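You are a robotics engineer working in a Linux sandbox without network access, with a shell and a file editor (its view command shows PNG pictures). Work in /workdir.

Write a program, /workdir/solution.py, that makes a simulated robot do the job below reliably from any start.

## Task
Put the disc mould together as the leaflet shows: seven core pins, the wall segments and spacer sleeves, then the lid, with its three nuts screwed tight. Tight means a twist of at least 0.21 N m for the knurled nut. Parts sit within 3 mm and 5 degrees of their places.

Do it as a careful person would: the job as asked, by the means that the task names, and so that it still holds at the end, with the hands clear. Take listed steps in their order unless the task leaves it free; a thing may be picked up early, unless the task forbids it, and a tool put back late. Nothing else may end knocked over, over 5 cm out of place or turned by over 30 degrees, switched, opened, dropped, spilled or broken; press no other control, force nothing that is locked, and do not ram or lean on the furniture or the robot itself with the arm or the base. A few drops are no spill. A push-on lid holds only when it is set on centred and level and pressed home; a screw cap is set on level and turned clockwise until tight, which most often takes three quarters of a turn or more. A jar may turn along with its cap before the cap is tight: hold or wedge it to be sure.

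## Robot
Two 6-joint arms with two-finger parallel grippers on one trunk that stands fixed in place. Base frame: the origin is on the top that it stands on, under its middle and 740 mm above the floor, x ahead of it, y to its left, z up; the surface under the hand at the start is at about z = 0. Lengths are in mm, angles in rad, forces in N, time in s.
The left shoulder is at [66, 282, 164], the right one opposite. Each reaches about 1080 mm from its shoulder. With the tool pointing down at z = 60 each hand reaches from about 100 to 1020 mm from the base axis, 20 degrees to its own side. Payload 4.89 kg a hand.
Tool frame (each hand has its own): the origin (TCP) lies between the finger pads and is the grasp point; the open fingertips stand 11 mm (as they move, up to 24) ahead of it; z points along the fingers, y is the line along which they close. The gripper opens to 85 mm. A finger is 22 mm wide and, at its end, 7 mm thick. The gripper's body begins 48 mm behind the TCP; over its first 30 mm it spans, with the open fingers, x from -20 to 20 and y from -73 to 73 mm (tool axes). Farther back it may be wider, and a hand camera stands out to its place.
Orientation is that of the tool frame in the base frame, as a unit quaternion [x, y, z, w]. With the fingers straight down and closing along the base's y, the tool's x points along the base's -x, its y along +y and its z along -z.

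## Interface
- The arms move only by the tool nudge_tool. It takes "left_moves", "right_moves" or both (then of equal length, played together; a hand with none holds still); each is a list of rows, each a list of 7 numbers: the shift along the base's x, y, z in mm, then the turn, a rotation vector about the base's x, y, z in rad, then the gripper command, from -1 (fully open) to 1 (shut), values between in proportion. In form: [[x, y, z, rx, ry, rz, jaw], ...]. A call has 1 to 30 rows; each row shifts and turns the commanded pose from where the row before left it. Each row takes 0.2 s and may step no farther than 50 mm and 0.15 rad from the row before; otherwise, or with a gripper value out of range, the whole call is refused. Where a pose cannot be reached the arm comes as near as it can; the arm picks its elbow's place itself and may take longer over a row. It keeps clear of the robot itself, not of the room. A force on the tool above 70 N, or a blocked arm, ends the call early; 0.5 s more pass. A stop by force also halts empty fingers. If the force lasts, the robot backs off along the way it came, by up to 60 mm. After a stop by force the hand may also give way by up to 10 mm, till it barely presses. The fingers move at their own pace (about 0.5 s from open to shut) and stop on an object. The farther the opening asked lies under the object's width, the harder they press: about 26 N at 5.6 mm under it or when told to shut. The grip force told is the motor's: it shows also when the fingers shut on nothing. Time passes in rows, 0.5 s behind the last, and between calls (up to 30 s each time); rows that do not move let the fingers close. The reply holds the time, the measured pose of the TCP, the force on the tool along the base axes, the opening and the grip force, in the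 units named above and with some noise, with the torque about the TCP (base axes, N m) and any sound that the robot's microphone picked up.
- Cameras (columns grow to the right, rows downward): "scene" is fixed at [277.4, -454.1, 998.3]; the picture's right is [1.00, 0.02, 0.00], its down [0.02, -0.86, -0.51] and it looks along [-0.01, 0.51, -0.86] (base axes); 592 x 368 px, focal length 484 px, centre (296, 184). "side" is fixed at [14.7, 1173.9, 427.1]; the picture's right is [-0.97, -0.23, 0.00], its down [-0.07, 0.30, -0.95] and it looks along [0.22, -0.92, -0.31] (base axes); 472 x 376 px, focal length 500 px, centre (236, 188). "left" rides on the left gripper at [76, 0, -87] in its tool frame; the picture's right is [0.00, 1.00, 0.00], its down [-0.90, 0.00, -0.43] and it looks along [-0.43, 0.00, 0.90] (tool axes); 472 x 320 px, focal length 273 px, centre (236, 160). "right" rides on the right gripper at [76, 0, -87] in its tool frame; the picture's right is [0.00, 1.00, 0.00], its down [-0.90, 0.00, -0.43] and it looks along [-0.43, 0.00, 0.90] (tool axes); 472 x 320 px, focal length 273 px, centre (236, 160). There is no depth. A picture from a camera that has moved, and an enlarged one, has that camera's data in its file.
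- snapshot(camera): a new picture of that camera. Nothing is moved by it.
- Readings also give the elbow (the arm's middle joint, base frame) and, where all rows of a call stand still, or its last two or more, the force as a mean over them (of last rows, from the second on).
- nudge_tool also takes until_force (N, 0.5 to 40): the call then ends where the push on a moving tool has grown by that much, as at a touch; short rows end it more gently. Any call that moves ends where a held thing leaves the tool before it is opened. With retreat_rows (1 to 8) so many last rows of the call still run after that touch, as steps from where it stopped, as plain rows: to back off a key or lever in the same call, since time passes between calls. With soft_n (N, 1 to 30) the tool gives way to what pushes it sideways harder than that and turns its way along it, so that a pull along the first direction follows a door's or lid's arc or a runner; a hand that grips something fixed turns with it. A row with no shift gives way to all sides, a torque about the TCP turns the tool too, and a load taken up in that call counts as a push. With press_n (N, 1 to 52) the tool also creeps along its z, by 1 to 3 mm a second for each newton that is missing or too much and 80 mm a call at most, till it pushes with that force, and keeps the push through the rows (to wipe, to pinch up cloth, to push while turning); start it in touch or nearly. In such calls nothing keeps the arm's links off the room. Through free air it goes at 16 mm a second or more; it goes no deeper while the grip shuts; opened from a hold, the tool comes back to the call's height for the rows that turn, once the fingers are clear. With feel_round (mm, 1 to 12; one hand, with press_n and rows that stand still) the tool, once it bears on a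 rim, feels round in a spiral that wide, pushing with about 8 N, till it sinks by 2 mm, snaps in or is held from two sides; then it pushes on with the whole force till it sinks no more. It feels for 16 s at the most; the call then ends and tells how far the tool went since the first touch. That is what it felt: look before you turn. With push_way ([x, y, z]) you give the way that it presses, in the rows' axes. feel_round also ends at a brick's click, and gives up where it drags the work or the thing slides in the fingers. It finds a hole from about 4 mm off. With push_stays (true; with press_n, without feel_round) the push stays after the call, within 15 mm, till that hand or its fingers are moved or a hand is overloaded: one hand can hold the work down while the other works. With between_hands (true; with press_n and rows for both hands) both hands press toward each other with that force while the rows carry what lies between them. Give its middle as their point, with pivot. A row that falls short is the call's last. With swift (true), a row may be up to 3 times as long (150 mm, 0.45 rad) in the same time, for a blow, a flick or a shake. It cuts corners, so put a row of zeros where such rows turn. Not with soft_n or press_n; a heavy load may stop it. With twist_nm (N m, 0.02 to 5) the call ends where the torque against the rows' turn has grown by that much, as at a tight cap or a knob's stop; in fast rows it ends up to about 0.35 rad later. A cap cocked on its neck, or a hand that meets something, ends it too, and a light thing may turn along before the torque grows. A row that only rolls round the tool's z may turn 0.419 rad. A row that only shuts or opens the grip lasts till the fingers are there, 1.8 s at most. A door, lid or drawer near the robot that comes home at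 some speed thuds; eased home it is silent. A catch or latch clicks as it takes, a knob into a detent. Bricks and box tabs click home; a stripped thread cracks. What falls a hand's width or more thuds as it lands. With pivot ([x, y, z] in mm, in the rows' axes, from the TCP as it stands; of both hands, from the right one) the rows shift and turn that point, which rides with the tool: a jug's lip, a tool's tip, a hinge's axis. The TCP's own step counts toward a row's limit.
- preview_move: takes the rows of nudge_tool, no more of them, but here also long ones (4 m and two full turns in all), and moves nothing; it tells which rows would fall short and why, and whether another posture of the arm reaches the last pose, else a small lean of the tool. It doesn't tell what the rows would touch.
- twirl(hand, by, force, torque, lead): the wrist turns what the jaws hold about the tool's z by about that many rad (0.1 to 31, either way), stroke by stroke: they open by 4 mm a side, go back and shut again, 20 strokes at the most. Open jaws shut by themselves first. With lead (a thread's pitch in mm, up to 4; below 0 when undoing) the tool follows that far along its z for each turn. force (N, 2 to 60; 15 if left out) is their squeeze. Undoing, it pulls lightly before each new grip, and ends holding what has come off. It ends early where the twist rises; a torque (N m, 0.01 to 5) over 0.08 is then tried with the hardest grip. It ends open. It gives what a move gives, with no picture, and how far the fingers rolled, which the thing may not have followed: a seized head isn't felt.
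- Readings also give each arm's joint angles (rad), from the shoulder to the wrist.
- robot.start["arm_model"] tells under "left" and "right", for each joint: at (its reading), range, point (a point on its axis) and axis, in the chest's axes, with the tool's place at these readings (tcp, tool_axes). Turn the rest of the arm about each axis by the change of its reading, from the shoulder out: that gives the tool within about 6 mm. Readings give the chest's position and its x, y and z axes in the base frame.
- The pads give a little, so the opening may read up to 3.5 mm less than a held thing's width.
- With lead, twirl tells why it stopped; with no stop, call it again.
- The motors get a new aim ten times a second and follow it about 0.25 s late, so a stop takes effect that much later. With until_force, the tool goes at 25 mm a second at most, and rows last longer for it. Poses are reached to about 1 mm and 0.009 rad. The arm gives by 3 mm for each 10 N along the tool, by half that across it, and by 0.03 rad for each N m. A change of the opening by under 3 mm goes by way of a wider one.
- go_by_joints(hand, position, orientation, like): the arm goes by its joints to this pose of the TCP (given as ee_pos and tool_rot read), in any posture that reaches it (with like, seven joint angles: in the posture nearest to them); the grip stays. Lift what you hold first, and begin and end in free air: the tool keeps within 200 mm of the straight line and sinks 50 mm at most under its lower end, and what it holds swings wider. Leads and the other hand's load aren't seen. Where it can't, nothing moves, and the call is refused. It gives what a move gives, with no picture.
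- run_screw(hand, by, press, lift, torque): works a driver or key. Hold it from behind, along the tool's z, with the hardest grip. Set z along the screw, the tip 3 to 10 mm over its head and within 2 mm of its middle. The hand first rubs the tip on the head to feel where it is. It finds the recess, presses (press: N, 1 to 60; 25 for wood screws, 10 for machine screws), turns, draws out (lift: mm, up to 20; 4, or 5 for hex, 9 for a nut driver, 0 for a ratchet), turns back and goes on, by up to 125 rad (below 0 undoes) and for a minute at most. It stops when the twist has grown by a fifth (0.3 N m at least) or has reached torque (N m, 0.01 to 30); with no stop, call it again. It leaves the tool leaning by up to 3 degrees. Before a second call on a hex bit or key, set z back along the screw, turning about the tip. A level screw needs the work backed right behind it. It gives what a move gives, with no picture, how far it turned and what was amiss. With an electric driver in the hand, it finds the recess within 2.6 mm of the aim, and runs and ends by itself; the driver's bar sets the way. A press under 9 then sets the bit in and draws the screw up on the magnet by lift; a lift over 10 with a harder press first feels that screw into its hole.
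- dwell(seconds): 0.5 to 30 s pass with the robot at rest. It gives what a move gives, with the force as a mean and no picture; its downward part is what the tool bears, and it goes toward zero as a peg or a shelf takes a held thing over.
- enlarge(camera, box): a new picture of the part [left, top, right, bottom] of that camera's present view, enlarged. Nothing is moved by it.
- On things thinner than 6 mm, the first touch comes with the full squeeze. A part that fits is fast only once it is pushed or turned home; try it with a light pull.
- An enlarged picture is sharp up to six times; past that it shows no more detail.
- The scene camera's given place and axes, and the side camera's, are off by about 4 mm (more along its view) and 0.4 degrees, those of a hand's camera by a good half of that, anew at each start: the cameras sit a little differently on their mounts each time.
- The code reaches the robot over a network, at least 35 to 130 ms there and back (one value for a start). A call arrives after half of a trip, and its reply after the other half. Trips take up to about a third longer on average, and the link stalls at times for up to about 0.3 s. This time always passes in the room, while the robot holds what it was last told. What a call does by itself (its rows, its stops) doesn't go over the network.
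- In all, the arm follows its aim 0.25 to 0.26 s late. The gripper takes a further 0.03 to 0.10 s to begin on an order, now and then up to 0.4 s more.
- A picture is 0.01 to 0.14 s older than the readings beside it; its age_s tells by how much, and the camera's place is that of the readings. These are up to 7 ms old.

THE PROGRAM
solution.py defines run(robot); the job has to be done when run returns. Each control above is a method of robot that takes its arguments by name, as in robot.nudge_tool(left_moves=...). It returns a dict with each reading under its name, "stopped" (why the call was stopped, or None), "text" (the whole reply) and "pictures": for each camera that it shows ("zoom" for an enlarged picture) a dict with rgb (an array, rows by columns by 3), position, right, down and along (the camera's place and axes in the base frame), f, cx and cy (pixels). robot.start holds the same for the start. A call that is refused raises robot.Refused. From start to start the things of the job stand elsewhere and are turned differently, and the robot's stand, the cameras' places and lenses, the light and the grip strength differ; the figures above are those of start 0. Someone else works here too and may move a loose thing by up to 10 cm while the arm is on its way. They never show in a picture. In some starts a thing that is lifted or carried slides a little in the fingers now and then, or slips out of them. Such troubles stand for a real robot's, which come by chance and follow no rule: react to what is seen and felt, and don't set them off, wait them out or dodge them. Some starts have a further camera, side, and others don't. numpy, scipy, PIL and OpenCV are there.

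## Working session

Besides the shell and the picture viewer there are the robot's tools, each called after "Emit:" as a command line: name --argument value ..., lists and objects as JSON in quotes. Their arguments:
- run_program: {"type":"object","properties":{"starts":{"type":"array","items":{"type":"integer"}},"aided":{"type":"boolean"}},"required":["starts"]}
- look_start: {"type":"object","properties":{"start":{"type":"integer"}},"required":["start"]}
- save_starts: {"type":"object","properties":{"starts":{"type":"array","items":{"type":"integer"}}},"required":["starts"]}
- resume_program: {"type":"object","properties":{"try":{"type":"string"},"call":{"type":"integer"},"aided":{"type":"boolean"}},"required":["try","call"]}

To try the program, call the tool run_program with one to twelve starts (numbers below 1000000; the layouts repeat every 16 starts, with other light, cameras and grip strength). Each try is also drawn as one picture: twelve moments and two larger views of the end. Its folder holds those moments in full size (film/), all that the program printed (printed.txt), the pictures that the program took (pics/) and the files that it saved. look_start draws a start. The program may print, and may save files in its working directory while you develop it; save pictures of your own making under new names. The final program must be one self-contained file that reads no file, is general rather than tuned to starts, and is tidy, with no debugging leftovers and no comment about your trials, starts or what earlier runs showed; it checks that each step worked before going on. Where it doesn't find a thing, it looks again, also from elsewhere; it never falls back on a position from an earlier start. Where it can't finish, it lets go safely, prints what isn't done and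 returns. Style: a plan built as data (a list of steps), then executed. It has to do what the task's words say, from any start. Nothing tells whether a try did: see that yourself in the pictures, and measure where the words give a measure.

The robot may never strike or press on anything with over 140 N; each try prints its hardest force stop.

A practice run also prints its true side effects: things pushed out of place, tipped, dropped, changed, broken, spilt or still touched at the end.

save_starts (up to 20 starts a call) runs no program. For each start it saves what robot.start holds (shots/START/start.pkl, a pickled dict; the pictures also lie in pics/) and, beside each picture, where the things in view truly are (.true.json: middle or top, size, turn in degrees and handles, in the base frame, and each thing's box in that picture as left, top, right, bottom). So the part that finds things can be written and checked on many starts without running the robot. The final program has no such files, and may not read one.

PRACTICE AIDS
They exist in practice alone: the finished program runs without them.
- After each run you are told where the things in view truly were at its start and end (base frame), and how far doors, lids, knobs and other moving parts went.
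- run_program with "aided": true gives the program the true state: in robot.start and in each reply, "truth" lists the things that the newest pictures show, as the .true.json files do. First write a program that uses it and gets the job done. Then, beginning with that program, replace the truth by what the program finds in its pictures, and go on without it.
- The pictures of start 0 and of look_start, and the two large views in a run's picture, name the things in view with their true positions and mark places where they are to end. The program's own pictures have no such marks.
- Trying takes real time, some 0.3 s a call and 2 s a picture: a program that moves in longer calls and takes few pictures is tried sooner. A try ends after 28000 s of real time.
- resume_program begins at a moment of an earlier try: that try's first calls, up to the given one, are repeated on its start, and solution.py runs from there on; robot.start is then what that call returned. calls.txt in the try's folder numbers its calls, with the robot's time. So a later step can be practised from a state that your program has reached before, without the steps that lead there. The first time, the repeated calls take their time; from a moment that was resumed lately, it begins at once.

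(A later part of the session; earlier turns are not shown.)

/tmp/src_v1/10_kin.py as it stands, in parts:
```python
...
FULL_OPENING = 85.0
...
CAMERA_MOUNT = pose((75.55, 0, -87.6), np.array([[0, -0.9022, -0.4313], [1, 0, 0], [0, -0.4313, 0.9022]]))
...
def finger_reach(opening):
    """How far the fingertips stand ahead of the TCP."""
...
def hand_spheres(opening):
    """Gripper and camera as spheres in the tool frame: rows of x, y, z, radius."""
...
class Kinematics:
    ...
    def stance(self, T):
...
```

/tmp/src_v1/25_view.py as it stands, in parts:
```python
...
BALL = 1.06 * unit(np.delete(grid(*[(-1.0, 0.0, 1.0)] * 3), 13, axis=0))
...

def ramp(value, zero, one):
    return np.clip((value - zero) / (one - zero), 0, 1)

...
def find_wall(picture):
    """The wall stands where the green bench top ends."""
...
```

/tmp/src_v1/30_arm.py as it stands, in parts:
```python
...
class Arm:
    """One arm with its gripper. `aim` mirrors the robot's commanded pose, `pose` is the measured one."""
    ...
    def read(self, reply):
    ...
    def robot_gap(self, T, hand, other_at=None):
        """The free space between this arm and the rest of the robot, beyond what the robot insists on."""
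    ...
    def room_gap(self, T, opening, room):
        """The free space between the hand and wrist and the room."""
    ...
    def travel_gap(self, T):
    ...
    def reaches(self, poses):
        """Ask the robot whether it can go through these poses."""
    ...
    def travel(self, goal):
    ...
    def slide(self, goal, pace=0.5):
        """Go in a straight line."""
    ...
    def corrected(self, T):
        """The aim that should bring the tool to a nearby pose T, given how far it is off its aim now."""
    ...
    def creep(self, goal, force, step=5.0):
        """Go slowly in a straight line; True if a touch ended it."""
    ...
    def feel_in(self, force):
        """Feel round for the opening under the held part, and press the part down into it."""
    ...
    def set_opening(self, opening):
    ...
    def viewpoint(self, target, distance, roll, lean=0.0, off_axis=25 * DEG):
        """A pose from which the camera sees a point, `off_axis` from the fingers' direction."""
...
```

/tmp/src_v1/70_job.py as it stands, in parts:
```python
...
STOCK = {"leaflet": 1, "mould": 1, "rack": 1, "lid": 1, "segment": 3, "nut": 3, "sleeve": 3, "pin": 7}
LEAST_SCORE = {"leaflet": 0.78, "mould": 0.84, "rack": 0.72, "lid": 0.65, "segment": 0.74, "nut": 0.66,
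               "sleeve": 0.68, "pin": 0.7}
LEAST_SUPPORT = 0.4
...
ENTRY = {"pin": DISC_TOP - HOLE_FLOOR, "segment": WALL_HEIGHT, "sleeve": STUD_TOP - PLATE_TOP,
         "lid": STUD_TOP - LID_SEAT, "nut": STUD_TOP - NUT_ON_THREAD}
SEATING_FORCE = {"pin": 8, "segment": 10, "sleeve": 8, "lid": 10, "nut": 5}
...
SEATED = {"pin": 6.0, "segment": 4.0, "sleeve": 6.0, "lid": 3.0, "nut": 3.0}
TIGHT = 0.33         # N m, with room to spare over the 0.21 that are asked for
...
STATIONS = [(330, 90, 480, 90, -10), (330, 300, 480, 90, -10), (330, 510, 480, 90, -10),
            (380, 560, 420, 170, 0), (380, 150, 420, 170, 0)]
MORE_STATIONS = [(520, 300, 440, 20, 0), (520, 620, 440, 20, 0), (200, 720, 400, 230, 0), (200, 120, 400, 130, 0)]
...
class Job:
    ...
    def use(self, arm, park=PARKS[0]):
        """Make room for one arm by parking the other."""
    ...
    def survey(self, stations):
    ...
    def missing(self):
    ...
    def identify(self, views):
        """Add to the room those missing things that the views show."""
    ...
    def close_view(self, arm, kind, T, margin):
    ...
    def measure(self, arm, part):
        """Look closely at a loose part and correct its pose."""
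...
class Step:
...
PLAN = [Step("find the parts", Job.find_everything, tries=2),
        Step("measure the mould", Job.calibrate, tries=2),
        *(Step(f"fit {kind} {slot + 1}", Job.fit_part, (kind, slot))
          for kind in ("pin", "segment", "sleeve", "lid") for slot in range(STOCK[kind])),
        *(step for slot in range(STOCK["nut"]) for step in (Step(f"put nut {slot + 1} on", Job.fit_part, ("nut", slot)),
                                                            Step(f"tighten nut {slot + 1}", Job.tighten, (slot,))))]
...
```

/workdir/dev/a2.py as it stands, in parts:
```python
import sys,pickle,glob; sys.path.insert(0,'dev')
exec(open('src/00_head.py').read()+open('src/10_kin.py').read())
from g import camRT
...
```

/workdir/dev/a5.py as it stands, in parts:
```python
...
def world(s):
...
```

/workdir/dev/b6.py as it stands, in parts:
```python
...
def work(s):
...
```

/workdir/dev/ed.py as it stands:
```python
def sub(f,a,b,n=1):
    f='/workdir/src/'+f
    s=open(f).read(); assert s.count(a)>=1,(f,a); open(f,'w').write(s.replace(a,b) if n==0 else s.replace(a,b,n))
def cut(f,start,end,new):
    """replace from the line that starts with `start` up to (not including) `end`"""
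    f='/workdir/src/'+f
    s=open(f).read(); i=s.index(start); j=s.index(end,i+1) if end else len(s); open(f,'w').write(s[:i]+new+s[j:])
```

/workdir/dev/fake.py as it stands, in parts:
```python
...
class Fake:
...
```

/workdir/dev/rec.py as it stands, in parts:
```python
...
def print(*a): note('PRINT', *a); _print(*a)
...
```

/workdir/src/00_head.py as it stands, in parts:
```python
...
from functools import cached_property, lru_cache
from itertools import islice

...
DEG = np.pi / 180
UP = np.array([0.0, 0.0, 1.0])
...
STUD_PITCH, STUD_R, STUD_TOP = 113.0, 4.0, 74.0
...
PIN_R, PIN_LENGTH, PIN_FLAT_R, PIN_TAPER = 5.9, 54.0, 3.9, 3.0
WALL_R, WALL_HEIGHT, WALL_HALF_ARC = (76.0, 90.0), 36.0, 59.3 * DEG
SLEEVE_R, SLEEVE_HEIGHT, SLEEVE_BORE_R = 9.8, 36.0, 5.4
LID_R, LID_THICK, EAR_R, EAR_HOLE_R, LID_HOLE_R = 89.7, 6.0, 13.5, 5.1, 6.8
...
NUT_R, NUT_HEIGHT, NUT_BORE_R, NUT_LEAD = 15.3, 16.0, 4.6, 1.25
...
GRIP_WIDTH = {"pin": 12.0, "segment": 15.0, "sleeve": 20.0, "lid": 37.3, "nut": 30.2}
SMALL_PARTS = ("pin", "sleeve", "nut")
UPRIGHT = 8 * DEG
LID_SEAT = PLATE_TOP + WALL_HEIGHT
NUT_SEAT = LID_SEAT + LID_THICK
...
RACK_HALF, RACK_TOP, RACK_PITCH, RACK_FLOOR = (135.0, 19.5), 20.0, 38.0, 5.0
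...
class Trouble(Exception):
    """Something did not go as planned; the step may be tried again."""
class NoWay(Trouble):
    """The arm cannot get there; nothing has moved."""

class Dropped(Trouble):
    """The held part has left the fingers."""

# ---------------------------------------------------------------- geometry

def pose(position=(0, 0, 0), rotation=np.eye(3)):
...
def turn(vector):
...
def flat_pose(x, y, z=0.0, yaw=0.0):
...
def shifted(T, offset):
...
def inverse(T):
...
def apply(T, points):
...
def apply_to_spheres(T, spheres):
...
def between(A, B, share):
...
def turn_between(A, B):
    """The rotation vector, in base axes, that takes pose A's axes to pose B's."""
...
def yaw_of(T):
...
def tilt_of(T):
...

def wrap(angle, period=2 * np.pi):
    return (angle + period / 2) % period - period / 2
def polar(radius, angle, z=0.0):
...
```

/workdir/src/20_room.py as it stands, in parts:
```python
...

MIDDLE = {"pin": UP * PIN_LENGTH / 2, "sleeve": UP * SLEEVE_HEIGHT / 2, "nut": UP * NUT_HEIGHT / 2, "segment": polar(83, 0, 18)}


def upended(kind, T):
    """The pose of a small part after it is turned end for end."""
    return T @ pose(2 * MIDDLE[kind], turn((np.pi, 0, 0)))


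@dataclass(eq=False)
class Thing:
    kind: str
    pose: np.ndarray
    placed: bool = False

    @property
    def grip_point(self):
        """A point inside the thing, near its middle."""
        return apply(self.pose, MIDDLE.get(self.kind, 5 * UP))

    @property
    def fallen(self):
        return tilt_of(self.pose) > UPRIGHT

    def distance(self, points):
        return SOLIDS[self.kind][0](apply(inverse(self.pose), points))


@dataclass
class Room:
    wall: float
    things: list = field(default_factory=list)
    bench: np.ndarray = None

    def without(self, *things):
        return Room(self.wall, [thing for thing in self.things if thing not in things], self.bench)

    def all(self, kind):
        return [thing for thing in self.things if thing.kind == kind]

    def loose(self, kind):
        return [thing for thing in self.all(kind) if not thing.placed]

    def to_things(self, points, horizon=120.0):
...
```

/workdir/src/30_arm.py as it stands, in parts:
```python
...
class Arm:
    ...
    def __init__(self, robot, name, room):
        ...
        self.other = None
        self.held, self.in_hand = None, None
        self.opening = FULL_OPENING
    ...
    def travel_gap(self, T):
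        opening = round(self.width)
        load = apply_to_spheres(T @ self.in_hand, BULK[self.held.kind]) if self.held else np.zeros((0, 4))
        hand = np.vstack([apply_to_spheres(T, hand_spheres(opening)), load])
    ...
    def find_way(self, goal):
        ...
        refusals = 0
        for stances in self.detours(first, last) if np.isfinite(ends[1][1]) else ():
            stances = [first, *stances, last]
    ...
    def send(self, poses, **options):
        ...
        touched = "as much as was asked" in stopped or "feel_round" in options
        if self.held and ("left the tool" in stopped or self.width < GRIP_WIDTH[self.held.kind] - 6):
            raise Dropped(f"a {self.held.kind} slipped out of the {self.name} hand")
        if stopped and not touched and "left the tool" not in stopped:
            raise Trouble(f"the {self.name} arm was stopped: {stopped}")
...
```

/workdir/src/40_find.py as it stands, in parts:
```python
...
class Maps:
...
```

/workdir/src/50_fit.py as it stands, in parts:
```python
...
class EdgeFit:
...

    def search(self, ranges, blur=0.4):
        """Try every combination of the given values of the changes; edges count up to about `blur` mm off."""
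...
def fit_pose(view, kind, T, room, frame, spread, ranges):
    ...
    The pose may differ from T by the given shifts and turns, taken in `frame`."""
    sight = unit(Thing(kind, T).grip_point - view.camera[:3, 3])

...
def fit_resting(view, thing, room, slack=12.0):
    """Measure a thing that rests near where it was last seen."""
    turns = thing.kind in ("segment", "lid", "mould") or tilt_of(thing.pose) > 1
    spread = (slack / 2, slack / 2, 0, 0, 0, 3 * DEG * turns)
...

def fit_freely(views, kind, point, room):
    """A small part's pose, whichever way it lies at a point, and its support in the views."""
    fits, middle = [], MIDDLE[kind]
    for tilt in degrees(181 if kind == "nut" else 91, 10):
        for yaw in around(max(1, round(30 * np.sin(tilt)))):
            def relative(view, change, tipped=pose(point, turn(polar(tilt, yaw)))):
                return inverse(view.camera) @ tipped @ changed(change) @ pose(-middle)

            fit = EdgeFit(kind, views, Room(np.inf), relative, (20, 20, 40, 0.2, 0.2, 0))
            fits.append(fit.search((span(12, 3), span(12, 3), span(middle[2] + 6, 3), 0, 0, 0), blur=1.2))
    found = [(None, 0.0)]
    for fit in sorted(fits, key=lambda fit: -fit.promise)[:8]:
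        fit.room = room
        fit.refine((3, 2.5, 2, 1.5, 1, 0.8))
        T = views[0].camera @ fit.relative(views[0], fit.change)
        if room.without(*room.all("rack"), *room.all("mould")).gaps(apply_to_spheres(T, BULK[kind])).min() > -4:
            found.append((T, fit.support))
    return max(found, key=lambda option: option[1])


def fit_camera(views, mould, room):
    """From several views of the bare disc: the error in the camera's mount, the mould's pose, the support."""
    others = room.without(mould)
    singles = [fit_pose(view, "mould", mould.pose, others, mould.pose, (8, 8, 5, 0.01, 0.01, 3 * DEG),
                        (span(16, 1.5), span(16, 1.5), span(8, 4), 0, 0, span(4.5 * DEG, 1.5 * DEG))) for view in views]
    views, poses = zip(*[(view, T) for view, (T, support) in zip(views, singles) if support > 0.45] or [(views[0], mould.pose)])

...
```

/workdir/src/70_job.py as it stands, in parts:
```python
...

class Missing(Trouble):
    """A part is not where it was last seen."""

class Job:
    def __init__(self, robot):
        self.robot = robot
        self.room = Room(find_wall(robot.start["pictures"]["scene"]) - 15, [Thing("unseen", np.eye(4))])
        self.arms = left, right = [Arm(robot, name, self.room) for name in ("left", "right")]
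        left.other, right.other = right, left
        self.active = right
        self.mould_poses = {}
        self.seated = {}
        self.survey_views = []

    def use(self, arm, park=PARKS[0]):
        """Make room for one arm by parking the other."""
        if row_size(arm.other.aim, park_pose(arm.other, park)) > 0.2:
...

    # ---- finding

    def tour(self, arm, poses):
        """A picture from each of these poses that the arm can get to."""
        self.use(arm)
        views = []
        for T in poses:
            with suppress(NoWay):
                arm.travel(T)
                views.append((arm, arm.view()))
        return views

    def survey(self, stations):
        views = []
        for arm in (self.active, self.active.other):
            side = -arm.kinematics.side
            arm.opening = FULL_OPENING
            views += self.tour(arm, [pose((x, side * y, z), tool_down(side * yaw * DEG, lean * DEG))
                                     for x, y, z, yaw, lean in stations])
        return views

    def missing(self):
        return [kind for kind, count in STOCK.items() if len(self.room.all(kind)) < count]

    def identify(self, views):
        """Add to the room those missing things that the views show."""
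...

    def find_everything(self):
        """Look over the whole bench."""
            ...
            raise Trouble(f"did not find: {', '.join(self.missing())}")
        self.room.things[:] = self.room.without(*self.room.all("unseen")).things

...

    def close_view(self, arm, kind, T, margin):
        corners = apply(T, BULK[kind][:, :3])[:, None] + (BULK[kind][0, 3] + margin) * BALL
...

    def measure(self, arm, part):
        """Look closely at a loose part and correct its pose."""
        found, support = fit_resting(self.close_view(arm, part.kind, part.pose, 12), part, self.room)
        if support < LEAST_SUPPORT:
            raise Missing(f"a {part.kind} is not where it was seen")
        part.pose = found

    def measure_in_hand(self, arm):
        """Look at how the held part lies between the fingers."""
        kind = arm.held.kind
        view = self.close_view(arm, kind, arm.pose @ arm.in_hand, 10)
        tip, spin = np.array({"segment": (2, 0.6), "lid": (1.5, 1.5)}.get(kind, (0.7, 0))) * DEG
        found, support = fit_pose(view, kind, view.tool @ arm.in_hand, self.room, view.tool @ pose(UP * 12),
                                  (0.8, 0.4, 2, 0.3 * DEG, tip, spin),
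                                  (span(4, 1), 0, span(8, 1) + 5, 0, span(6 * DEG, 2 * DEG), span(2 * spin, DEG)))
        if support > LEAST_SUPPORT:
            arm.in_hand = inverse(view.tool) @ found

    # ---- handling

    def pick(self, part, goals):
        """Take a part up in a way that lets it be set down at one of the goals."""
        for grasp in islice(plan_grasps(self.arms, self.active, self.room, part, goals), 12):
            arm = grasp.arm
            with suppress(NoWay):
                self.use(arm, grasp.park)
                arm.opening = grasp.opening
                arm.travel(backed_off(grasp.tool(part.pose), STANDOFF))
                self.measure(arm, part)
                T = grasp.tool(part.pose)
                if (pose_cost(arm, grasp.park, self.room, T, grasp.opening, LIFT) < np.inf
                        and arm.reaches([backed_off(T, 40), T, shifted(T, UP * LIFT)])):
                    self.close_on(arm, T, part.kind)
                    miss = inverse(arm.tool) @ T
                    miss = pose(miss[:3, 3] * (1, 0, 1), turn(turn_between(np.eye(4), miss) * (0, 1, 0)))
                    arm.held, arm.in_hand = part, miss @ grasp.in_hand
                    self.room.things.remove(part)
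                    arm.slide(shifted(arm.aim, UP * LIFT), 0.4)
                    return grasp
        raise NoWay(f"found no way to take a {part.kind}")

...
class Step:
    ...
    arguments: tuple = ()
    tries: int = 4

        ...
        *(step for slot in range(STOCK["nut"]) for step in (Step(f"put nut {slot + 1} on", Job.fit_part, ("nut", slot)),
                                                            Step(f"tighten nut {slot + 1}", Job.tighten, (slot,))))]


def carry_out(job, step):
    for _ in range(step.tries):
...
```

View /tmp/a.png

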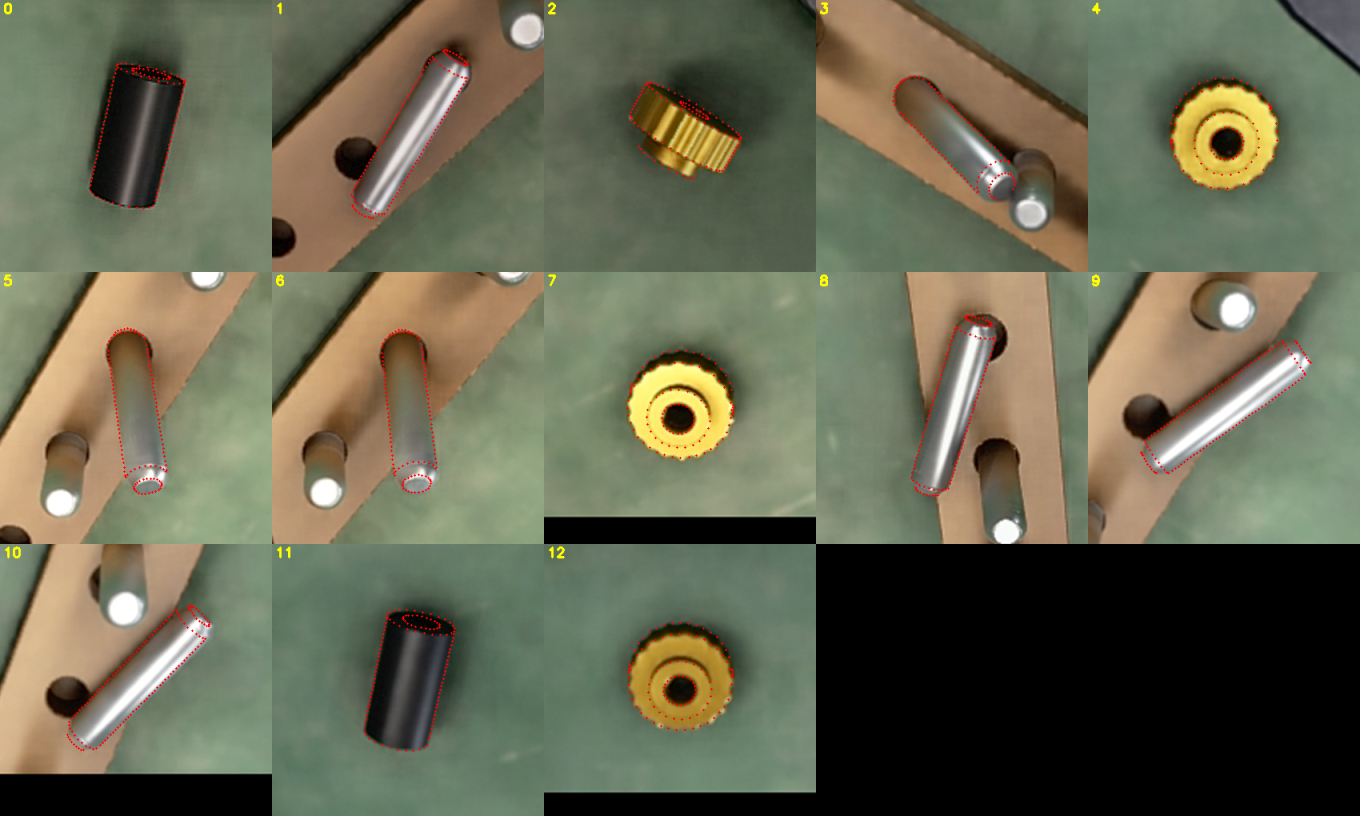

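```bash
cd /workdir/dev && python - <<'E'
from ed import *
# ---- head
sub('00_head.py','UPRIGHT = 8 * DEG\n','')
cut('00_head.py','class Dropped','# ------','''class Lost(Trouble):
    """A part is not where it should be."""

    def __init__(self, part, how):
        super().__init__(f"a {part.kind} {how}")
        self.part = part


class Gone(Trouble):
    """A part is nowhere on the bench; another try is of no use."""


''')
sub('00_head.py','def wrap(','''def heading_of(T):
    """The direction in which a pose's z leans."""
    return np.arctan2(T[1, 2], T[0, 2])


def wrap(''')
# ---- room
cut('20_room.py','MIDDLE = ','@dataclass\nclass Room','''MIDDLE = {"pin": UP * PIN_LENGTH / 2, "sleeve": UP * SLEEVE_HEIGHT / 2, "nut": UP * NUT_HEIGHT / 2,
          "segment": polar(np.mean(WALL_R), 0, WALL_HEIGHT / 2), "lid": UP * LID_THICK / 2}


def lying_pose(kind, middle, heading, tilt, spin=0.0):
    """The pose of a part that has its middle at a point and leans toward a heading."""
    return pose(middle, turn(UP * heading) @ turn((0, tilt, 0)) @ turn(UP * spin)) @ pose(-MIDDLE[kind])


def middle_height(kind, tilt):
    """How high a part's middle is when it rests on the bench."""
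    return MIDDLE[kind][2] * abs(np.cos(tilt)) + GRIP_WIDTH[kind] / 2 * np.sin(tilt)


def settled(kind, T):
    """A small part's measured pose, made straight and put on the bench where it nearly is.
    Both ends of a pin or sleeve are alike; the lower one counts as its foot."""
    middle, heading, tilt = apply(T, MIDDLE[kind]), heading_of(T), tilt_of(T)
    if kind != "nut" and tilt > np.pi / 2:
        heading, tilt = heading + np.pi, np.pi - tilt
    askew = wrap(tilt, np.pi / 2)
    if abs(askew) < (3 if kind == "pin" and tilt < 1 else 10) * DEG:
        tilt -= askew
    if middle[2] < middle_height(kind, tilt) + 3:
        middle[2] = middle_height(kind, tilt)
    return lying_pose(kind, middle, heading, tilt)


@dataclass(eq=False)
class Thing:
    kind: str
    pose: np.ndarray
    placed: bool = False
    just_found: bool = False

    @property
    def middle(self):
        return apply(self.pose, MIDDLE.get(self.kind, 5 * UP))

    @property
    def fallen(self):
        return tilt_of(self.pose) > 20 * DEG

    def distance(self, points):
        return SOLIDS[self.kind][0](apply(inverse(self.pose), points))


''')
sub('20_room.py','''    def all(self, kind):
        return [thing for thing in self.things if thing.kind == kind]

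    def loose(self, kind):
        return [thing for thing in self.all(kind) if not thing.placed]
''','''    def forget(self, *things):
        self.things[:] = self.without(*things).things

    def all(self, *kinds):
        return [thing for thing in self.things if thing.kind in kinds]

    def loose(self, *kinds):
        return [thing for thing in self.all(*kinds) if not thing.placed]
''')
for f in ('40_find.py','50_fit.py','70_job.py'): sub(f,'grip_point','middle',0)
# ---- arm
sub('30_arm.py','self.held, self.in_hand = None, None','self.held, self.in_hand, self.grip_width = None, None, 0.0')
sub('30_arm.py','        opening = round(self.width)\n','        opening = round(max(self.width, self.opening))\n')
sub('30_arm.py','if np.isfinite(ends[1][1]) else ()','if ends[1][1] > -5 else ()')
sub('30_arm.py','''self.width < GRIP_WIDTH[self.held.kind] - 6):
            raise Dropped(f"a {self.held.kind} slipped out of the {self.name} hand")
''','''self.width < self.grip_width - 6):
            part, self.held = self.held, None
            part.pose = shifted(part.pose, (self.pose[:3, 3] - part.middle) * (1, 1, 0))
            raise Lost(part, f"slipped out of the {self.name} hand")
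''')
sub('30_arm.py','''    @property
    def tool(self):''','''    def slide_to_first(self, goals, pace=0.5):
        """Go in a straight line to the first of these poses that is free and in reach, if any is."""
        for goal in goals:
            if self.travel_gap(goal) > 0 and self.reaches([between(self.aim, goal, 0.5), goal]):
                self.slide(goal, pace)
                return True
        return False

    @property
    def tool(self):''')
# ---- fit
sub('50_fit.py','''or tilt_of(thing.pose) > 1''','''or thing.fallen''')
cut('50_fit.py','def fit_freely','def fit_camera','''def fit_freely(views, kind, point, room):
    """A small part's pose, whichever way it lies at a point, and its support in the views."""
    parts, fits = Room(room.wall, room.all(*BULK)), []

    def result(fit):
        return views[0].camera @ fit.relative(views[0], fit.change)

    def possible(fit, slack):
        return parts.gaps(apply_to_spheres(result(fit), BULK[kind])).min() > -slack

    for tilt in degrees(181 if kind == "nut" else 91, 10):
        for heading in around(max(1, round(30 * np.sin(tilt)))):
            def relative(view, change, tipped=lying_pose(kind, point, heading, tilt) @ pose(MIDDLE[kind])):
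                return inverse(view.camera) @ tipped @ changed(change) @ pose(-MIDDLE[kind])

            fit = EdgeFit(kind, views, Room(np.inf), relative, (20, 20, 40, 0.2, 0.2, 0))
            fits.append(fit.search((span(12, 3), span(12, 3), span(MIDDLE[kind][2] + 6, 3), 0, 0, 0), blur=1.2))
    found = [(None, 0.0)]
    for fit in sorted((fit for fit in fits if possible(fit, 6)), key=lambda fit: -fit.promise)[:10]:
        fit.room = room
        if possible(fit.refine((3, 2.5, 2, 1.5, 1, 0.8)), 3):
            found.append((settled(kind, result(fit)), fit.support))
    return max(found, key=lambda option: option[1])


''')
E
cat > /workdir/src/60_grasp.py <<'E'


# ---------------------------------------------------------------- choosing grasps

PAD_HALF = 11.0
STANDOFF = 80.0      # the hand looks at a part from this far back
LIFT = 25.0          # a part is lifted straight up by at least this much before it is carried off
LEAST_GAP = 1.0
ENOUGH_GAP = 8.0
RELEASE_SLACK = 4.5
FINGER_LEVEL = {"pin": 33.0, "segment": 18.0, "sleeve": 18.0, "lid": 17.0, "nut": 4.0}
# Where along its axis a part that does not stand straight may be pinched.
PINCH_STATIONS = {"pin": (40, 27, 14), "sleeve": (26, 18, 10), "nut": (11,)}
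LEANS = np.array([0, -15, 15, -30, 30, -45, 45, -60]) * DEG
PARKS = [(155 * DEG, 400), (155 * DEG, 620), (105 * DEG, 400), (50 * DEG, 400)]


@dataclass
class Hold:
    """Where the pads take a part: over which point, at which yaw of the tool, down to which level."""
    point: np.ndarray
    yaw: float
    level: float
    width: float
    cost: float = 0.0

    def tool(self, lean):
        axes = tool_down(self.yaw, lean)
        pad = np.r_[self.point[:2], self.level + PAD_HALF * (np.cos(lean) + abs(np.sin(lean)))]
        return pose(pad - (finger_reach(self.width) - PAD_HALF) * axes[:, 2], axes)


@dataclass
class Grasp:
    arm: Arm
    park: tuple
    in_hand: np.ndarray
    width: float
    opening: float
    cost: float

    def tool(self, part_pose):
        return part_pose @ inverse(self.in_hand)


def backed_off(T, distance):
    return shifted(T, -distance * T[:3, 2])


def park_pose(arm, park):
    bearing, radius = park
    return arm.kinematics.tool([-arm.kinematics.side * bearing, radius, 380, 0, 0, 0])


def ease_cost(gap):
    """Nothing for a roomy fit, more for a tight one, endless for none."""
    return np.inf if gap < 0 else 3 * max(0.0, 1 - gap / ENOUGH_GAP) ** 2


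def stands_straight(part):
    return part.kind in SMALL_PARTS and tilt_of(part.pose) < DEG


def holds(part):
    """The ways to take a part."""
    kind, T = part.kind, part.pose
    level, width = T[2, 3] + FINGER_LEVEL[kind], GRIP_WIDTH[kind]
    if kind == "segment":
        return [Hold(apply(T, polar(np.mean(WALL_R), angle)), yaw_of(T) + angle + way, level, width, 3 * abs(angle))
                for angle in np.array([-14, 14, -19, 19, -26, 26]) * DEG for way in (-np.pi / 2, np.pi / 2)]
    if kind == "lid" or stands_straight(part):
        return [Hold(T[:3, 3], yaw, level, width) for yaw in around(24)]
    flipped, lying = tilt_of(T) > 179 * DEG, abs(T[2, 2]) < 0.1
    yaws = yaw_of(T) + around(12) if flipped else heading_of(T) + around(2)
    sideways = [Hold(point + polar(aside, yaw), yaw, max(point[2] - depth, 1.5), width, 0.2 * (abs(aside) - depth + 9))
                for point in apply(T, np.outer(PINCH_STATIONS[kind], UP)) for yaw in yaws
                for depth in ((9, 5) if point[2] > 7 else (5,)) for aside in ((0, -3.5, 3.5) if kind == "nut" else (0,))]
    endwise = [Hold(part.middle + polar(aside, yaw), yaw, max(part.middle[2] - 5, 1.5), 2 * MIDDLE[kind][2], 1.0)
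               for yaw in yaws + np.pi / 2 for aside in (0, -7.5, 7.5) if lying]
    return sideways + endwise


def pose_cost(arm, park, room, T, opening, rise):
    """How awkward it is to work at T: to come and go along the fingers, and to rise from there."""
    cost, other_at = 0.0, park_pose(arm.other, park)
    for pose_there in (T, backed_off(T, 25), backed_off(T, STANDOFF), shifted(T, UP * rise)):
        hand = apply_to_spheres(pose_there, hand_spheres(opening))
        gap = min(arm.room_gap(pose_there, opening, room) - LEAST_GAP, arm.robot_gap(pose_there, hand, other_at) / 3)
        cost = max(cost, ease_cost(gap))
        if cost == np.inf:
            break
    return cost + 0.1 * abs(arm.kinematics.stance(T)[5])


def hover_height(goal):
    """How far over its goal a part is brought before it is lowered."""
    return STUD_TOP + 14 - goal[2, 3]


def release_opening(width):
    return round(width + 2 * RELEASE_SLACK)


def variants(kind, goal):
    """The poses of a part that all fill the same place."""
    return [goal @ flat_pose(0, 0, 0, yaw) for yaw in around({"segment": 1, "lid": 3}.get(kind, 24))]


def best_goal(grasp, room, goals):
    """The handiest of the goals for a part in this grasp, as (cost, goal)."""
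    options = [(np.inf, None)]
    for goal in goals:
        T = grasp.tool(goal)
        if T[2, 2] < -0.4 and abs(T[2, 1]) < 0.3:
            options.append((pose_cost(grasp.arm, grasp.park, room, T, release_opening(grasp.width), hover_height(goal)), goal))
    return min(options, key=lambda option: option[0])


def plan_grasps(arms, active, room, part, goals):
    """The grasps of a part that can also set it down at one of the goals, the handiest first."""
    others = room.without(part)
    for park in PARKS:
        found = []
        for lean in LEANS:
            lean_cost = (4 if lean < 0 else 6) * abs(lean) * (0.2 if part.fallen else 1)
            if sum(grasp.cost < lean_cost for grasp in found) >= 4:
                break
            for arm in arms:
                setting = None
                for hold in holds(part):
                    tool = hold.tool(lean)
                    openings = [round(hold.width + 2 * slack) for slack in (9, RELEASE_SLACK)]
                    taking, opening = min((pose_cost(arm, park, room, tool, opening, LIFT) + 0.3 * rank, opening)
                                          for rank, opening in enumerate(openings))
                    if taking < np.inf:
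                        grasp = Grasp(arm, park, inverse(tool) @ part.pose, hold.width, opening,
                                      hold.cost + taking + lean_cost + 0.8 * (arm is not active))
                        if setting is None or not stands_straight(part):
                            setting, _ = best_goal(grasp, others, goals)
                        if setting < np.inf:
                            found.append(replace(grasp, cost=grasp.cost + setting))
        yield from sorted(found, key=lambda grasp: grasp.cost)


def free_spots(arms, room, count=2):
    """Roomy points on the bench, at a handy distance from an arm."""
    points = grid(np.arange(200, room.wall - 150, 20), np.arange(-700, 701, 20), [20])
    reach = np.min([np.abs(length(points - arm.kinematics.foot) - 520) for arm in arms], axis=0)
    worth = np.minimum(room.to_things(points, horizon=160), from_edge(room.bench, points) - 100) - 0.3 * reach
    for _ in range(count):
        spot = points[np.argmax(worth)]
        worth[length(points - spot) < 250] = -np.inf
        yield spot * (1, 1, 0)


def resting_places(arms, room, kind):
    """Sets of goals on the free bench: first those where the part stands, then those where it lies."""
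    standing = [(tilt, 0) for tilt in ((0, np.pi) if kind in ("pin", "sleeve") else (0,))]
    on_its_side = [(np.pi / 2, spin) for spin in around(12)]
    for attitudes in (standing, on_its_side) if kind in SMALL_PARTS else (standing,):
        for spot in free_spots(arms, room):
            yield [lying_pose(kind, spot + UP * middle_height(kind, tilt), heading, tilt, spin)
                   for tilt, spin in attitudes for heading in around(12)]
E
cd /workdir/dev && python - <<'E'
from ed import *
cut('70_job.py','class Missing','    def use(','''class Job:
    def __init__(self, robot):
        self.robot = robot
        self.room = Room(find_wall(robot.start["pictures"]["scene"]) - 15, [Thing("unseen", np.eye(4))])
        self.arms = left, right = [Arm(robot, name, self.room) for name in ("left", "right")]
        left.other, right.other = right, left
        self.active = right
        self.grasp = None
        self.lost = None
        self.mould_poses = {}
        self.survey_views = []

''')
cut('70_job.py','    # ---- finding','    def survey','''    # ---- finding

    def tour(self, arm, poses, points=None):
        """A picture from each of these poses that the arm can get to."""
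        self.use(arm)
        arm.opening = FULL_OPENING
        for T in poses:
            with suppress(NoWay):
                arm.travel(T)
                yield arm, arm.view(points)

    def stations_around(self, arm, point, distance):
        """Free poses from which to see a point, one from each of three sides where there is room."""
        stations = []
        for side in (-120, 0, 120):
            poses = (arm.viewpoint(point, distance, (side + aside) * DEG, lean * DEG)
                     for lean in (10, -10) for aside in (0, -35, 35))
            stations += islice((T for T in poses if pose_cost(arm, PARKS[0], self.room, T, FULL_OPENING, 0) < 1), 1)
        return stations

    def look_around(self, point, distance, points=None):
        arm = max((self.active, self.active.other), key=lambda arm: len(self.stations_around(arm, point, distance)))
        return list(self.tour(arm, self.stations_around(arm, point, distance), points))

''')
sub('70_job.py','''            arm.opening = FULL_OPENING
            views += self.tour(arm, [pose((x''','''            views += self.tour(arm, [pose((x''')
cut('70_job.py','    def identify','    def find_everything','''    def identify(self, views, kinds=STOCK):
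        """Add to the room those missing things that the views show standing."""
        views = [replace(view, camera=view.tool @ CAMERA_MOUNT @ arm.camera_fix) for arm, view in views]
        if self.room.bench is None:
            self.room.bench = Maps(views).bench()
        for kind in kinds:
            if kind in self.missing():
                known = self.room.without(*self.room.all("unseen")).things
                for score, thing in Maps(views, known).find(kind, STOCK[kind] - len(self.room.all(kind)), self.room.bench):
                    if score > LEAST_SCORE[kind]:
                        self.room.things.append(thing)
                        if kind == "rack":
                            self.room.things += [Thing("pin", thing.pose @ pose((RACK_PITCH * i, 0, RACK_FLOOR)))
                                                 for i in range(-3, 4)]

''')
sub('70_job.py','self.room.things[:] = self.room.without(*self.room.all("unseen")).things','self.room.forget(*self.room.all("unseen"))')
cut('70_job.py','    def search','    def close_view','''    def leads(self, views, kind, near, scope):
        """The likeliest points at which the views show a small part, favouring those within `scope` of a point."""
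        known = [replace(thing, kind="rack tabs") if (kind, thing.kind) == ("pin", "rack") else thing
                 for thing in self.room.things]
        spots = Maps([view for _, view in views], known).spots(kind, self.room.bench)
        spots.sort(key=lambda spot: -spot[0] / (1 + (length((spot[1] - near)[:2]) / scope) ** 2))
        return [point for _, point in spots[:3]]

    def locate(self, kind, point):
        """Look at a point from three sides; if a small part is there, add it to the room as it lies."""
        views = [view for _, view in self.look_around(point, 220, point + 55 * BALL)]
        if len(views) > 1:
            T, support = fit_freely(views, kind, point, self.room)
            if support > LEAST_SUPPORT:
                self.room.things.append(Thing(kind, T, just_found=True))

    def search(self, kind, near):
        """Look for a missing part, first around a point, then over the whole bench."""
        count, tried = len(self.room.all(kind)), []
        for stations in (None, STATIONS + MORE_STATIONS):
            views = self.survey(stations) if stations else self.look_around(np.r_[near[:2], 10], 380)
            if views and kind not in SMALL_PARTS:
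                self.identify(views, [kind])
            elif views:
                for point in self.leads(views, kind, near, 600 if stations else 100) + [near]:
                    if len(self.room.all(kind)) == count and all(length(point - other) > 10 for other in tried):
                        self.locate(kind, point)
                        tried.append(point)
            if len(self.room.all(kind)) > count:
                break

''')
cut('70_job.py','    def measure(self','@dataclass\nclass Step','''    def measure(self, arm, part):
        """Look closely at a loose part and correct its pose."""
        found, support = fit_resting(self.close_view(arm, part.kind, part.pose, 12), part, self.room)
        if support > LEAST_SUPPORT:
            part.pose = found
        elif not part.just_found:
            raise Lost(part, "is not where it was seen")

    def measure_in_hand(self, arm):
        """Look at how the held part lies between the fingers; it may have slid down or tipped."""
        kind = arm.held.kind
        view = self.close_view(arm, kind, arm.pose @ arm.in_hand, 10)
        frame = pose(apply(view.tool, UP * 12), tool_down(np.arctan2(-view.tool[0, 1], view.tool[1, 1])))
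        tip, spin = np.array({"segment": (2, 0.6), "lid": (1.5, 1.5)}.get(kind, (0.7, 0))) * DEG
        found, support = fit_pose(view, kind, view.tool @ arm.in_hand, self.room, frame, (0.8, 0.4, 2, 0.3 * DEG, tip, spin),
                                  (span(4, 1), 0, span(8, 1) + 5, 0, span(6 * DEG, 2 * DEG), span(2 * spin, DEG)))
        if support > LEAST_SUPPORT:
            arm.in_hand = inverse(view.tool) @ found

    def height_over(self, arm, part, seat):
        """Look at a part that was set on its seat, from other sides too if need be: how far over it is it?"""
        free = 0.5 * DEG * (part.kind not in SMALL_PARTS)
        above = Thing(part.kind, shifted(seat, 6 * UP))
        for T in [arm.aim] + self.stations_around(arm, above.middle, 200):
            with suppress(NoWay):
                arm.travel(T)
                found, support = fit_pose(self.close_view(arm, part.kind, above.pose, 12), part.kind, seat,
                                          self.room.without(part), seat, (0.5, 0.5, 12, free, free, free),
                                          (span(1, 1), span(1, 1), span(14, 1) + 10, 0, 0, 0))
                if support > LEAST_SUPPORT:
                    height = found[2, 3] - seat[2, 3]
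                    part.pose = found if height > SEATED[part.kind] else seat
                    return height
        raise Lost(part, "is not on its seat")

    # ---- handling

    def pick(self, part, goals):
        """Take a part up in a way that lets it be set down at one of the goals. False if there is none."""
        for grasp in islice(plan_grasps(self.arms, self.active, self.room, part, goals), 12):
            arm = grasp.arm
            with suppress(NoWay):
                self.use(arm, grasp.park)
                arm.opening = grasp.opening
                arm.travel(backed_off(grasp.tool(part.pose), STANDOFF))
                self.measure(arm, part)
                T = grasp.tool(part.pose)
                if (pose_cost(arm, grasp.park, self.room, T, grasp.opening, LIFT) < np.inf
                        and arm.reaches([backed_off(T, 40), T, shifted(T, UP * LIFT)])):
                    self.close_on(arm, T, part, grasp.width)
                    miss = inverse(arm.tool) @ T
                    miss = pose(miss[:3, 3] * (1, 0, 1), turn(turn_between(np.eye(4), miss) * (0, 1, 0)))
                    self.grasp, part.just_found = grasp, False
                    arm.held, arm.in_hand, arm.grip_width = part, miss @ grasp.in_hand, grasp.width
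                    self.room.forget(part)
                    if not arm.slide_to_first([shifted(arm.aim, UP * height) for height in (65, 45)], 0.4):
                        arm.slide(shifted(arm.aim, UP * LIFT), 0.4)
                    return True
        return False

    def close_on(self, arm, T, part, width):
        """Go in along the fingers and shut them; back out if they meet something or find nothing."""
        start, opening = arm.aim, arm.opening
        arm.slide(backed_off(T, 48), 0.3)
        touched = any(arm.creep(arm.corrected(backed_off(T, gap)), 6) for gap in (20, 0))
        if not touched or length(arm.tool[:3, 3] - T[:3, 3]) < 2:
            arm.set_opening(0)
            if abs(arm.width - width) < 2.5:
                return
            arm.set_opening(opening)
        arm.slide(start)
        raise Lost(part, "was not between the fingers")

    def carry_over(self, goals):
        """Carry the held part to above the handiest of the goals, and give that goal."""
        arm = self.active
        _, goal = best_goal(replace(self.grasp, in_hand=arm.in_hand), self.room, goals)
        if goal is None:
            raise NoWay(f"no room to set the {arm.held.kind} down")
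        arm.travel(shifted(goal @ inverse(arm.in_hand), UP * hover_height(goal)))
        return goal

    def lower(self, arm, goal):
        """Lower the held part onto its seat, feeling for the way in where it catches. True once it is there."""
        kind = arm.held.kind
        T = goal @ inverse(arm.in_hand)
        if not any(arm.creep(arm.corrected(shifted(T, UP * (ENTRY[kind] + gap))), 5) for gap in (9, 6, 3)):
            arm.creep(arm.corrected(shifted(T, -3 * UP)), SEATING_FORCE[kind], 3)
        if arm.tool[2, 3] - T[2, 3] > SEATED[kind]:
            arm.feel_in(SEATING_FORCE[kind])
        return arm.tool[2, 3] - T[2, 3] < SEATED[kind]

    def let_go(self, arm):
        """Open the fingers where the held part is, and back off."""
        part, arm.held = arm.held, None
        part.pose = arm.tool @ arm.in_hand
        if part.kind in SMALL_PARTS:
            part.pose = settled(part.kind, part.pose)
        self.room.things.append(part)
        arm.set_opening(release_opening(arm.grip_width))
        arm.slide(backed_off(arm.aim, STANDOFF))

    def put_down(self):
        """Set the held part down on a free spot or, failing that, on what is under it."""
        arm, part = self.active, self.active.held
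        for goals in resting_places(self.arms, self.room, part.kind):
            with suppress(NoWay):
                goal = self.carry_over(goals)
                arm.creep(shifted(goal @ inverse(arm.in_hand), 12 * UP), 5)
                break
        any(arm.creep(shifted(arm.aim, -45 * UP), 3, 1.5) for _ in range(10))
        self.let_go(arm)

    def move_aside(self, part):
        """Move a part to a free spot, standing if that can be done. False if it cannot be taken."""
        if not any(self.pick(part, goals) for goals in resting_places(self.arms, self.room.without(part), part.kind)):
            return False
        self.put_down()
        return True

    def fetch(self, kind, seat):
        """Take up a loose part for a seat. A fallen one is stood up first; where there is no way to
        take any, one of them, or else a neighbour, is moved to a free spot."""
        for _ in range(5):
            if not self.room.loose(kind):
                self.search(kind, seat[:3, 3])
            if not self.room.loose(kind):
                raise Gone(f"did not find a loose {kind}")
            parts = sorted(self.room.loose(kind), key=lambda part: length(part.middle - seat[:3, 3]))
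            if any(self.move_aside(part) for part in parts if part.fallen):
                continue
            if any(self.pick(part, variants(kind, seat)) for part in parts if not part.fallen):
                return
            neighbours = sorted((other for other in self.room.loose(*BULK) if other not in parts),
                                key=lambda other: other.distance(parts[0].middle))
            if not any(self.move_aside(part) for part in [part for part in parts if not part.fallen] + neighbours[:2]):
                break
        raise NoWay(f"found no way to take a {kind}")

    def insert(self, kind, slot):
        """Fetch a part, lower it onto its seat, let go and see that it is there."""
        self.fetch(kind, self.seat(self.active, kind, slot))
        arm, part = self.active, self.active.held
        for _ in range(3):
            goal = self.carry_over(variants(kind, self.seat(arm, kind, slot)))
            self.measure_in_hand(arm)
            if self.lower(arm, goal):
                break
            arm.slide(shifted(arm.aim, UP * (ENTRY[kind] + 5)), 0.3)
        else:
            raise Trouble(f"the {kind} does not go in")
        self.let_go(arm)
        height = self.height_over(arm, part, goal)
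        if height > SEATED[kind]:
            raise Trouble(f"the {kind} stands {height:.0f} mm off its seat")
        return part

    def occupant(self, kind, slot):
        """The part that is known to be on a seat, if any is."""
        seated = Thing(kind, self.seat(self.active, kind, slot))
        for part in self.room.all(kind):
            offset = part.middle - seated.middle
            if (part.placed or part.just_found) and not part.fallen and length(offset[:2]) < 4 and offset[2] < SEATED[kind]:
                return part
        return None

    def fit_part(self, kind, slot):
        """See to it that a part is on its seat."""
        part = self.occupant(kind, slot) or self.insert(kind, slot)
        part.placed = True
        return part

    def twirl(self, arm, by, **options):
        """Turn what the fingers hold along the thread, and tell why that stopped."""
        reply = self.robot.twirl(hand=arm.name, by=by, lead=float(np.sign(by) * NUT_LEAD), **options)
        arm.read(reply)
        arm.aim, arm.opening = arm.pose, round(arm.width)
        return reply["stopped"] or ""

    def tighten(self, slot):
        """Run a nut down its stud and tighten it; if it binds on the way, turn it back for another try."""
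        nut, arm = self.fit_part("nut", slot), self.active
        seat = self.mould_poses[arm] @ pose(STUDS[slot] + UP * NUT_SEAT)
        bearing = arm.kinematics.stance(pose(seat[:3, 3], tool_down()))[0]
        hold = Hold(seat[:3, 3], bearing, nut.pose[2, 3] + FINGER_LEVEL["nut"] + 1, GRIP_WIDTH["nut"])
        T = hold.tool(0)
        self.use(arm)
        arm.opening = release_opening(hold.width)
        arm.travel(backed_off(T, STANDOFF))
        arm.view()
        self.close_on(arm, T, nut, hold.width)
        stop = next(filter(None, (self.twirl(arm, 31, torque=TIGHT) for _ in range(5))), "")
        arm.slide(backed_off(arm.aim, STANDOFF))
        height = self.height_over(arm, nut, seat)
        if height > SEATED["nut"] or "torque asked for" not in stop:
            raise Trouble("the nut is not tight on the lid")

    def recover(self):
        """After trouble: put down what is held, draw back, and find what was lost."""
        arm = self.active
        if arm.held:
            self.put_down()
        elif arm.aim[2, 3] < 130:
            arm.slide_to_first([backed_off(arm.aim, STANDOFF), shifted(arm.aim, UP * STANDOFF), backed_off(arm.aim, 40)])
        if self.lost:
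            part, self.lost = self.lost, None
            self.room.forget(part)
            self.search(part.kind, part.middle)

    def withdraw(self):
        """Take the hands clear of the work."""
        self.lost = None
        self.recover()
        self.active.travel(park_pose(self.active, PARKS[0]))


''')
sub('70_job.py','tries: int = 4','tries: int = 7')
cut('70_job.py','def carry_out',None,'''WITHDRAW = Step("take the hands clear", Job.withdraw, tries=3)


def carry_out(job, step):
    """Try a step until it has worked; False if it has not."""
    for attempt in range(step.tries):
        try:
            if attempt:
                job.recover()
            step.action(job, *step.arguments)
            return True
        except (Trouble, job.robot.Refused) as trouble:
            print(f"{step.aim}: {trouble}")
            if isinstance(trouble, Lost):
                job.lost = trouble.part
            if isinstance(trouble, Gone):
                break
    return False


def run(robot):
    job = Job(robot)
    steps = list(PLAN)
    while steps and carry_out(job, steps[0]):
        steps.pop(0)
    if not carry_out(job, WITHDRAW):
        steps.append(WITHDRAW)
    print("Not done: " + ", ".join(step.aim for step in steps) if steps else "The mould is together and its nuts are tight.")
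''')
sub('70_job.py','''(slot,))))]


WITHDRAW''','''(slot,))))]
WITHDRAW''')
E
sed -i 's/grip_point/middle/g' *.py; cat a5.py; python -c "from lib import *"; python -m pyflakes --version
```

```text
from lib import *
from fake import Fake
import itertools
def world(s):
    f=f'dev/world{s}.pkl'
    if not os.path.exists(f):
        R=pickle.load(open(f'runs/010_start{s}/log.pkl','rb')); V=[View(**r['view']) for r in R]; known=[]; B=Maps(V).bench()
        for kind,n in (('leaflet',1),('mould',1),('rack',1),('lid',1),('segment',3),('nut',3),('sleeve',3)):
            known+=[th for sc,th in Maps(V,known).find(kind,n,B)]
            if kind=='rack': known+=[Thing('pin',known[-1].pose@pose((38*i,0,5))) for i in range(-3,4)]
        for th in known:
            c=[T for k,T in truth_start(s) if k==th.kind!='leaflet' and length(T[:2,3]-th.pose[:2,3])<12]
            if c: th.pose=c[0]
        pickle.dump((B,[(t.kind,t.pose) for t in known]),open(f,'wb'))
    B,L=pickle.load(open(f,'rb')); return Room(B[1,0]-15,[Thing(*x) for x in L],B)
if __name__=='__main__':
  for s in map(int,sys.argv[1:]):
    room=world(s); f=Fake(s); L,R=Arm(f,'left',room),Arm(f,'right',room); L.other,R.other=R,L; M=room.all('mould')[0].pose; active=R; print(s,end=': '); t0=time.time()
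    slots={'pin':[M@pose(h+UP*4) for h in HOLES],'segment':[M@flat_pose(0,0,14,a) for a in STUD_ANGLES],'sleeve':[M@pose(h+UP*14) for h in STUDS],'lid':[M@pose(UP*50)],'nut':[M@pose(h+UP*64.5) for h in STUDS]}
    for kind in slots:
        for G,part in zip(slots[kind],room.all(kind)):
            g=next(plan_grasps((L,R),active,room,part,variants(kind,G)),None); tag=''
            if g is None: g=next(plan_grasps((L,R),active,room,part,None),None); tag='RELAY'
            if g is None: print(f'NONE-{kind}{part.pose[:2,3].round()}',end=' ')
            else:
                T=g.tool(part.pose); active=g.arm
                print(f"{tag}{kind[:2]}{g.arm.name[0].upper()}{'' if g.park==PARKS[0] else 'p%d'%PARKS.index(g.park)}{np.arcsin(-T[2,0])/DEG:.0f}/{g.cost:.1f}",end=' ')
            part.pose=G; part.placed=True
    print(round(time.time()-t0),'s')
python3.13: No module named pyflakes
```

```bash
cd /workdir/dev && python - <<'E'
from ed import *
cut('70_job.py','    def close_view','    def measure(self','')
sub('70_job.py','self.close_view(arm, part.kind, part.pose, 12)','arm.view(surroundings(part.kind, part.pose))')
sub('70_job.py','self.close_view(arm, kind, arm.pose @ arm.in_hand, 10)','arm.view(surroundings(kind, arm.pose @ arm.in_hand))')
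cut('70_job.py','        above = Thing(part.kind','        raise Lost(part, "is not on its seat")','''        points = surroundings(part.kind, shifted(seat, 6 * UP))
        for _, view in chain([(arm, arm.view(points))], self.tour(arm, self.stations_around(arm, points.mean(0), 220), points)):
            found, support = fit_pose(view, part.kind, seat, self.room.without(part), seat, (0.5, 0.5, 12, free, free, free),
                                      (span(1, 1), span(1, 1), span(14, 1) + 10, 0, 0, 0))
            if support > LEAST_SUPPORT:
                height = found[2, 3] - seat[2, 3]
                part.pose = found if height > SEATED[part.kind] else seat
                return height
''')
sub('00_head.py','import islice','import chain, islice')
sub('25_view.py','def ramp(','''def surroundings(kind, T, margin=12):
    """Points that enclose a part with a margin."""
    spheres = apply_to_spheres(T, BULK[kind])
    return (spheres[:, None, :3] + (spheres[:, None, 3:] + margin) * BALL).reshape(-1, 3)


def ramp(''')
E
cat > d5.py <<'E'
# offline: can fallen parts be taken and stood up?
import os; os.chdir('/workdir')
from a5 import *
rng=np.random.default_rng(int(sys.argv[1]))
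for s in map(int,sys.argv[2:]):
  for kind,tilt in (('pin',90),('pin',40),('sleeve',90),('nut',180),('nut',90)):
    room=world(s); f=Fake(s); L,R=Arm(f,'left',room),Arm(f,'right',room); L.other,R.other=R,L
    part=room.all(kind)[rng.integers(len(room.all(kind)))]; c0=part.middle
    for _ in range(200):
        c=c0+np.r_[rng.normal(size=2)*(30 if tilt!=40 else 0),0]; h=rng.uniform(0,6.28); c[2]=middle_height(kind,tilt*DEG)
        if kind=='pin' and room.all('rack')[0].distance(np.r_[c[:2],10])<-3: c[2]=26 if tilt==90 else 38
        T=settled(kind,lying_pose(kind,c,h,tilt*DEG))
        if room.without(part,*(room.all('rack') if tilt==40 else [])).gaps(apply_to_spheres(T,BULK[kind])).min()>-(1.2): break
    part.pose=T; t0=time.time(); out=f'{s} {kind} t{tilt} {c.round()}'
    for move in range(3):
        for k,goals in enumerate(resting_places((L,R),room.without(part),kind)):
            g=next(plan_grasps((L,R),R,room,part,goals),None)
            if g: break
        if not g: out+=' NONE'; break
        c,goal=best_goal(g,room.without(part),goals)
        lean=lambda T: np.arcsin(-T[2,0])/DEG
        out+=f' | set{k} {g.arm.name[0]} w{g.width:.0f} {lean(g.tool(part.pose)):.0f}>{lean(g.tool(goal)):.0f} c{g.cost:.1f} at{goal[:2,3].round()}'
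        part.pose=settled(kind,goal)
        if not part.fallen: break
    print(out,f'{time.time()-t0:.0f}s',flush=True)
E
export OMP_NUM_THREADS=1 OPENBLAS_NUM_THREADS=1; (timeout 560 python d5.py 1 0 1 5 9 > /tmp/o1 2>&1 & timeout 560 python d5.py 2 10 12 14 3 > /tmp/o2 2>&1; wait); cat /tmp/o1 /tmp/o2
```

```text
0 pin t90 [ 250. -114.   26.] | set0 l w12 30>-60 c4.4 at[520. 680.] 7s
0 pin t40 [ 255. -100.   38.] | set0 l w12 0>-40 c0.9 at[520. 680.] 14s
0 sleeve t90 [193. -20.  10.] | set0 l w20 30>-60 c3.7 at[520. 680.] 7s
0 nut t180 [209. 288.   8.] | set2 l w30 30>-60 c5.1 at[524. 687.] | set2 l w30 -0>-0 c1.1 at[527. 684.] | set2 l w30 -0>-0 c1.1 at[527. 684.] 217s
0 nut t90 [210. 365.  15.] | set2 l w30 -60>-60 c1.8 at[524. 687.] | set2 l w30 -0>-0 c1.1 at[527. 684.] | set2 l w30 -0>-0 c1.1 at[527. 684.] 155s
1 pin t90 [ 194. -175.    6.] | set0 r w12 30>-60 c4.3 at[520. 400.] 3s
1 pin t40 [ 205. -388.   38.] | set0 r w12 15>-25 c1.9 at[520. 400.] 6s
1 sleeve t90 [ 292. -560.   10.] | set0 r w20 -45>45 c1.8 at[520. 400.] 4s
10 pin t90 [ 239. -236.   26.] | set2 l w54 -30>0 c2.3 at[574. 437.] | set0 l w12 -45>45 c4.1 at[560. 460.] 42s
10 pin t40 [ 255. -376.   38.] | set0 l w12 0>-40 c0.9 at[560. 460.] 10s
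10 sleeve t90 [ 379. -278.   10.] | set0 r w20 -45>45 c1.7 at[560. 460.] 9s
10 nut t180 [104. 103.   8.] | set2 r w30 -45>45 c4.3 at[556. 453.] | set2 r w30 30>30 c0.7 at[556. 453.] | set2 r w30 30>30 c0.7 at[556. 453.] 251s
10 nut t90 [ 96. 292.  15.] | set2 l w30 -30>-30 c2.0 at[553. 456.] | set2 l w30 -0>-0 c1.0 at[553. 456.] | set2 l w30 -0>-0 c1.0 at[553. 456.] 141s
12 pin t90 [ 206. -240.    6.] | set2 r w12 -15>-15 c5.2 at[ 553. -340.] | set0 r w12 30>-60 c3.3 at[ 580. -340.] 20s
12 pin t40 [255. -36.  38.] | set0 r w12 -0>-40 c0.2 at[ 580. -340.] 6s
12 sleeve t90 [ 576. -129.   10.] | set0 r w20 30>-60 c1.7 at[ 580. -340.] 7s
```

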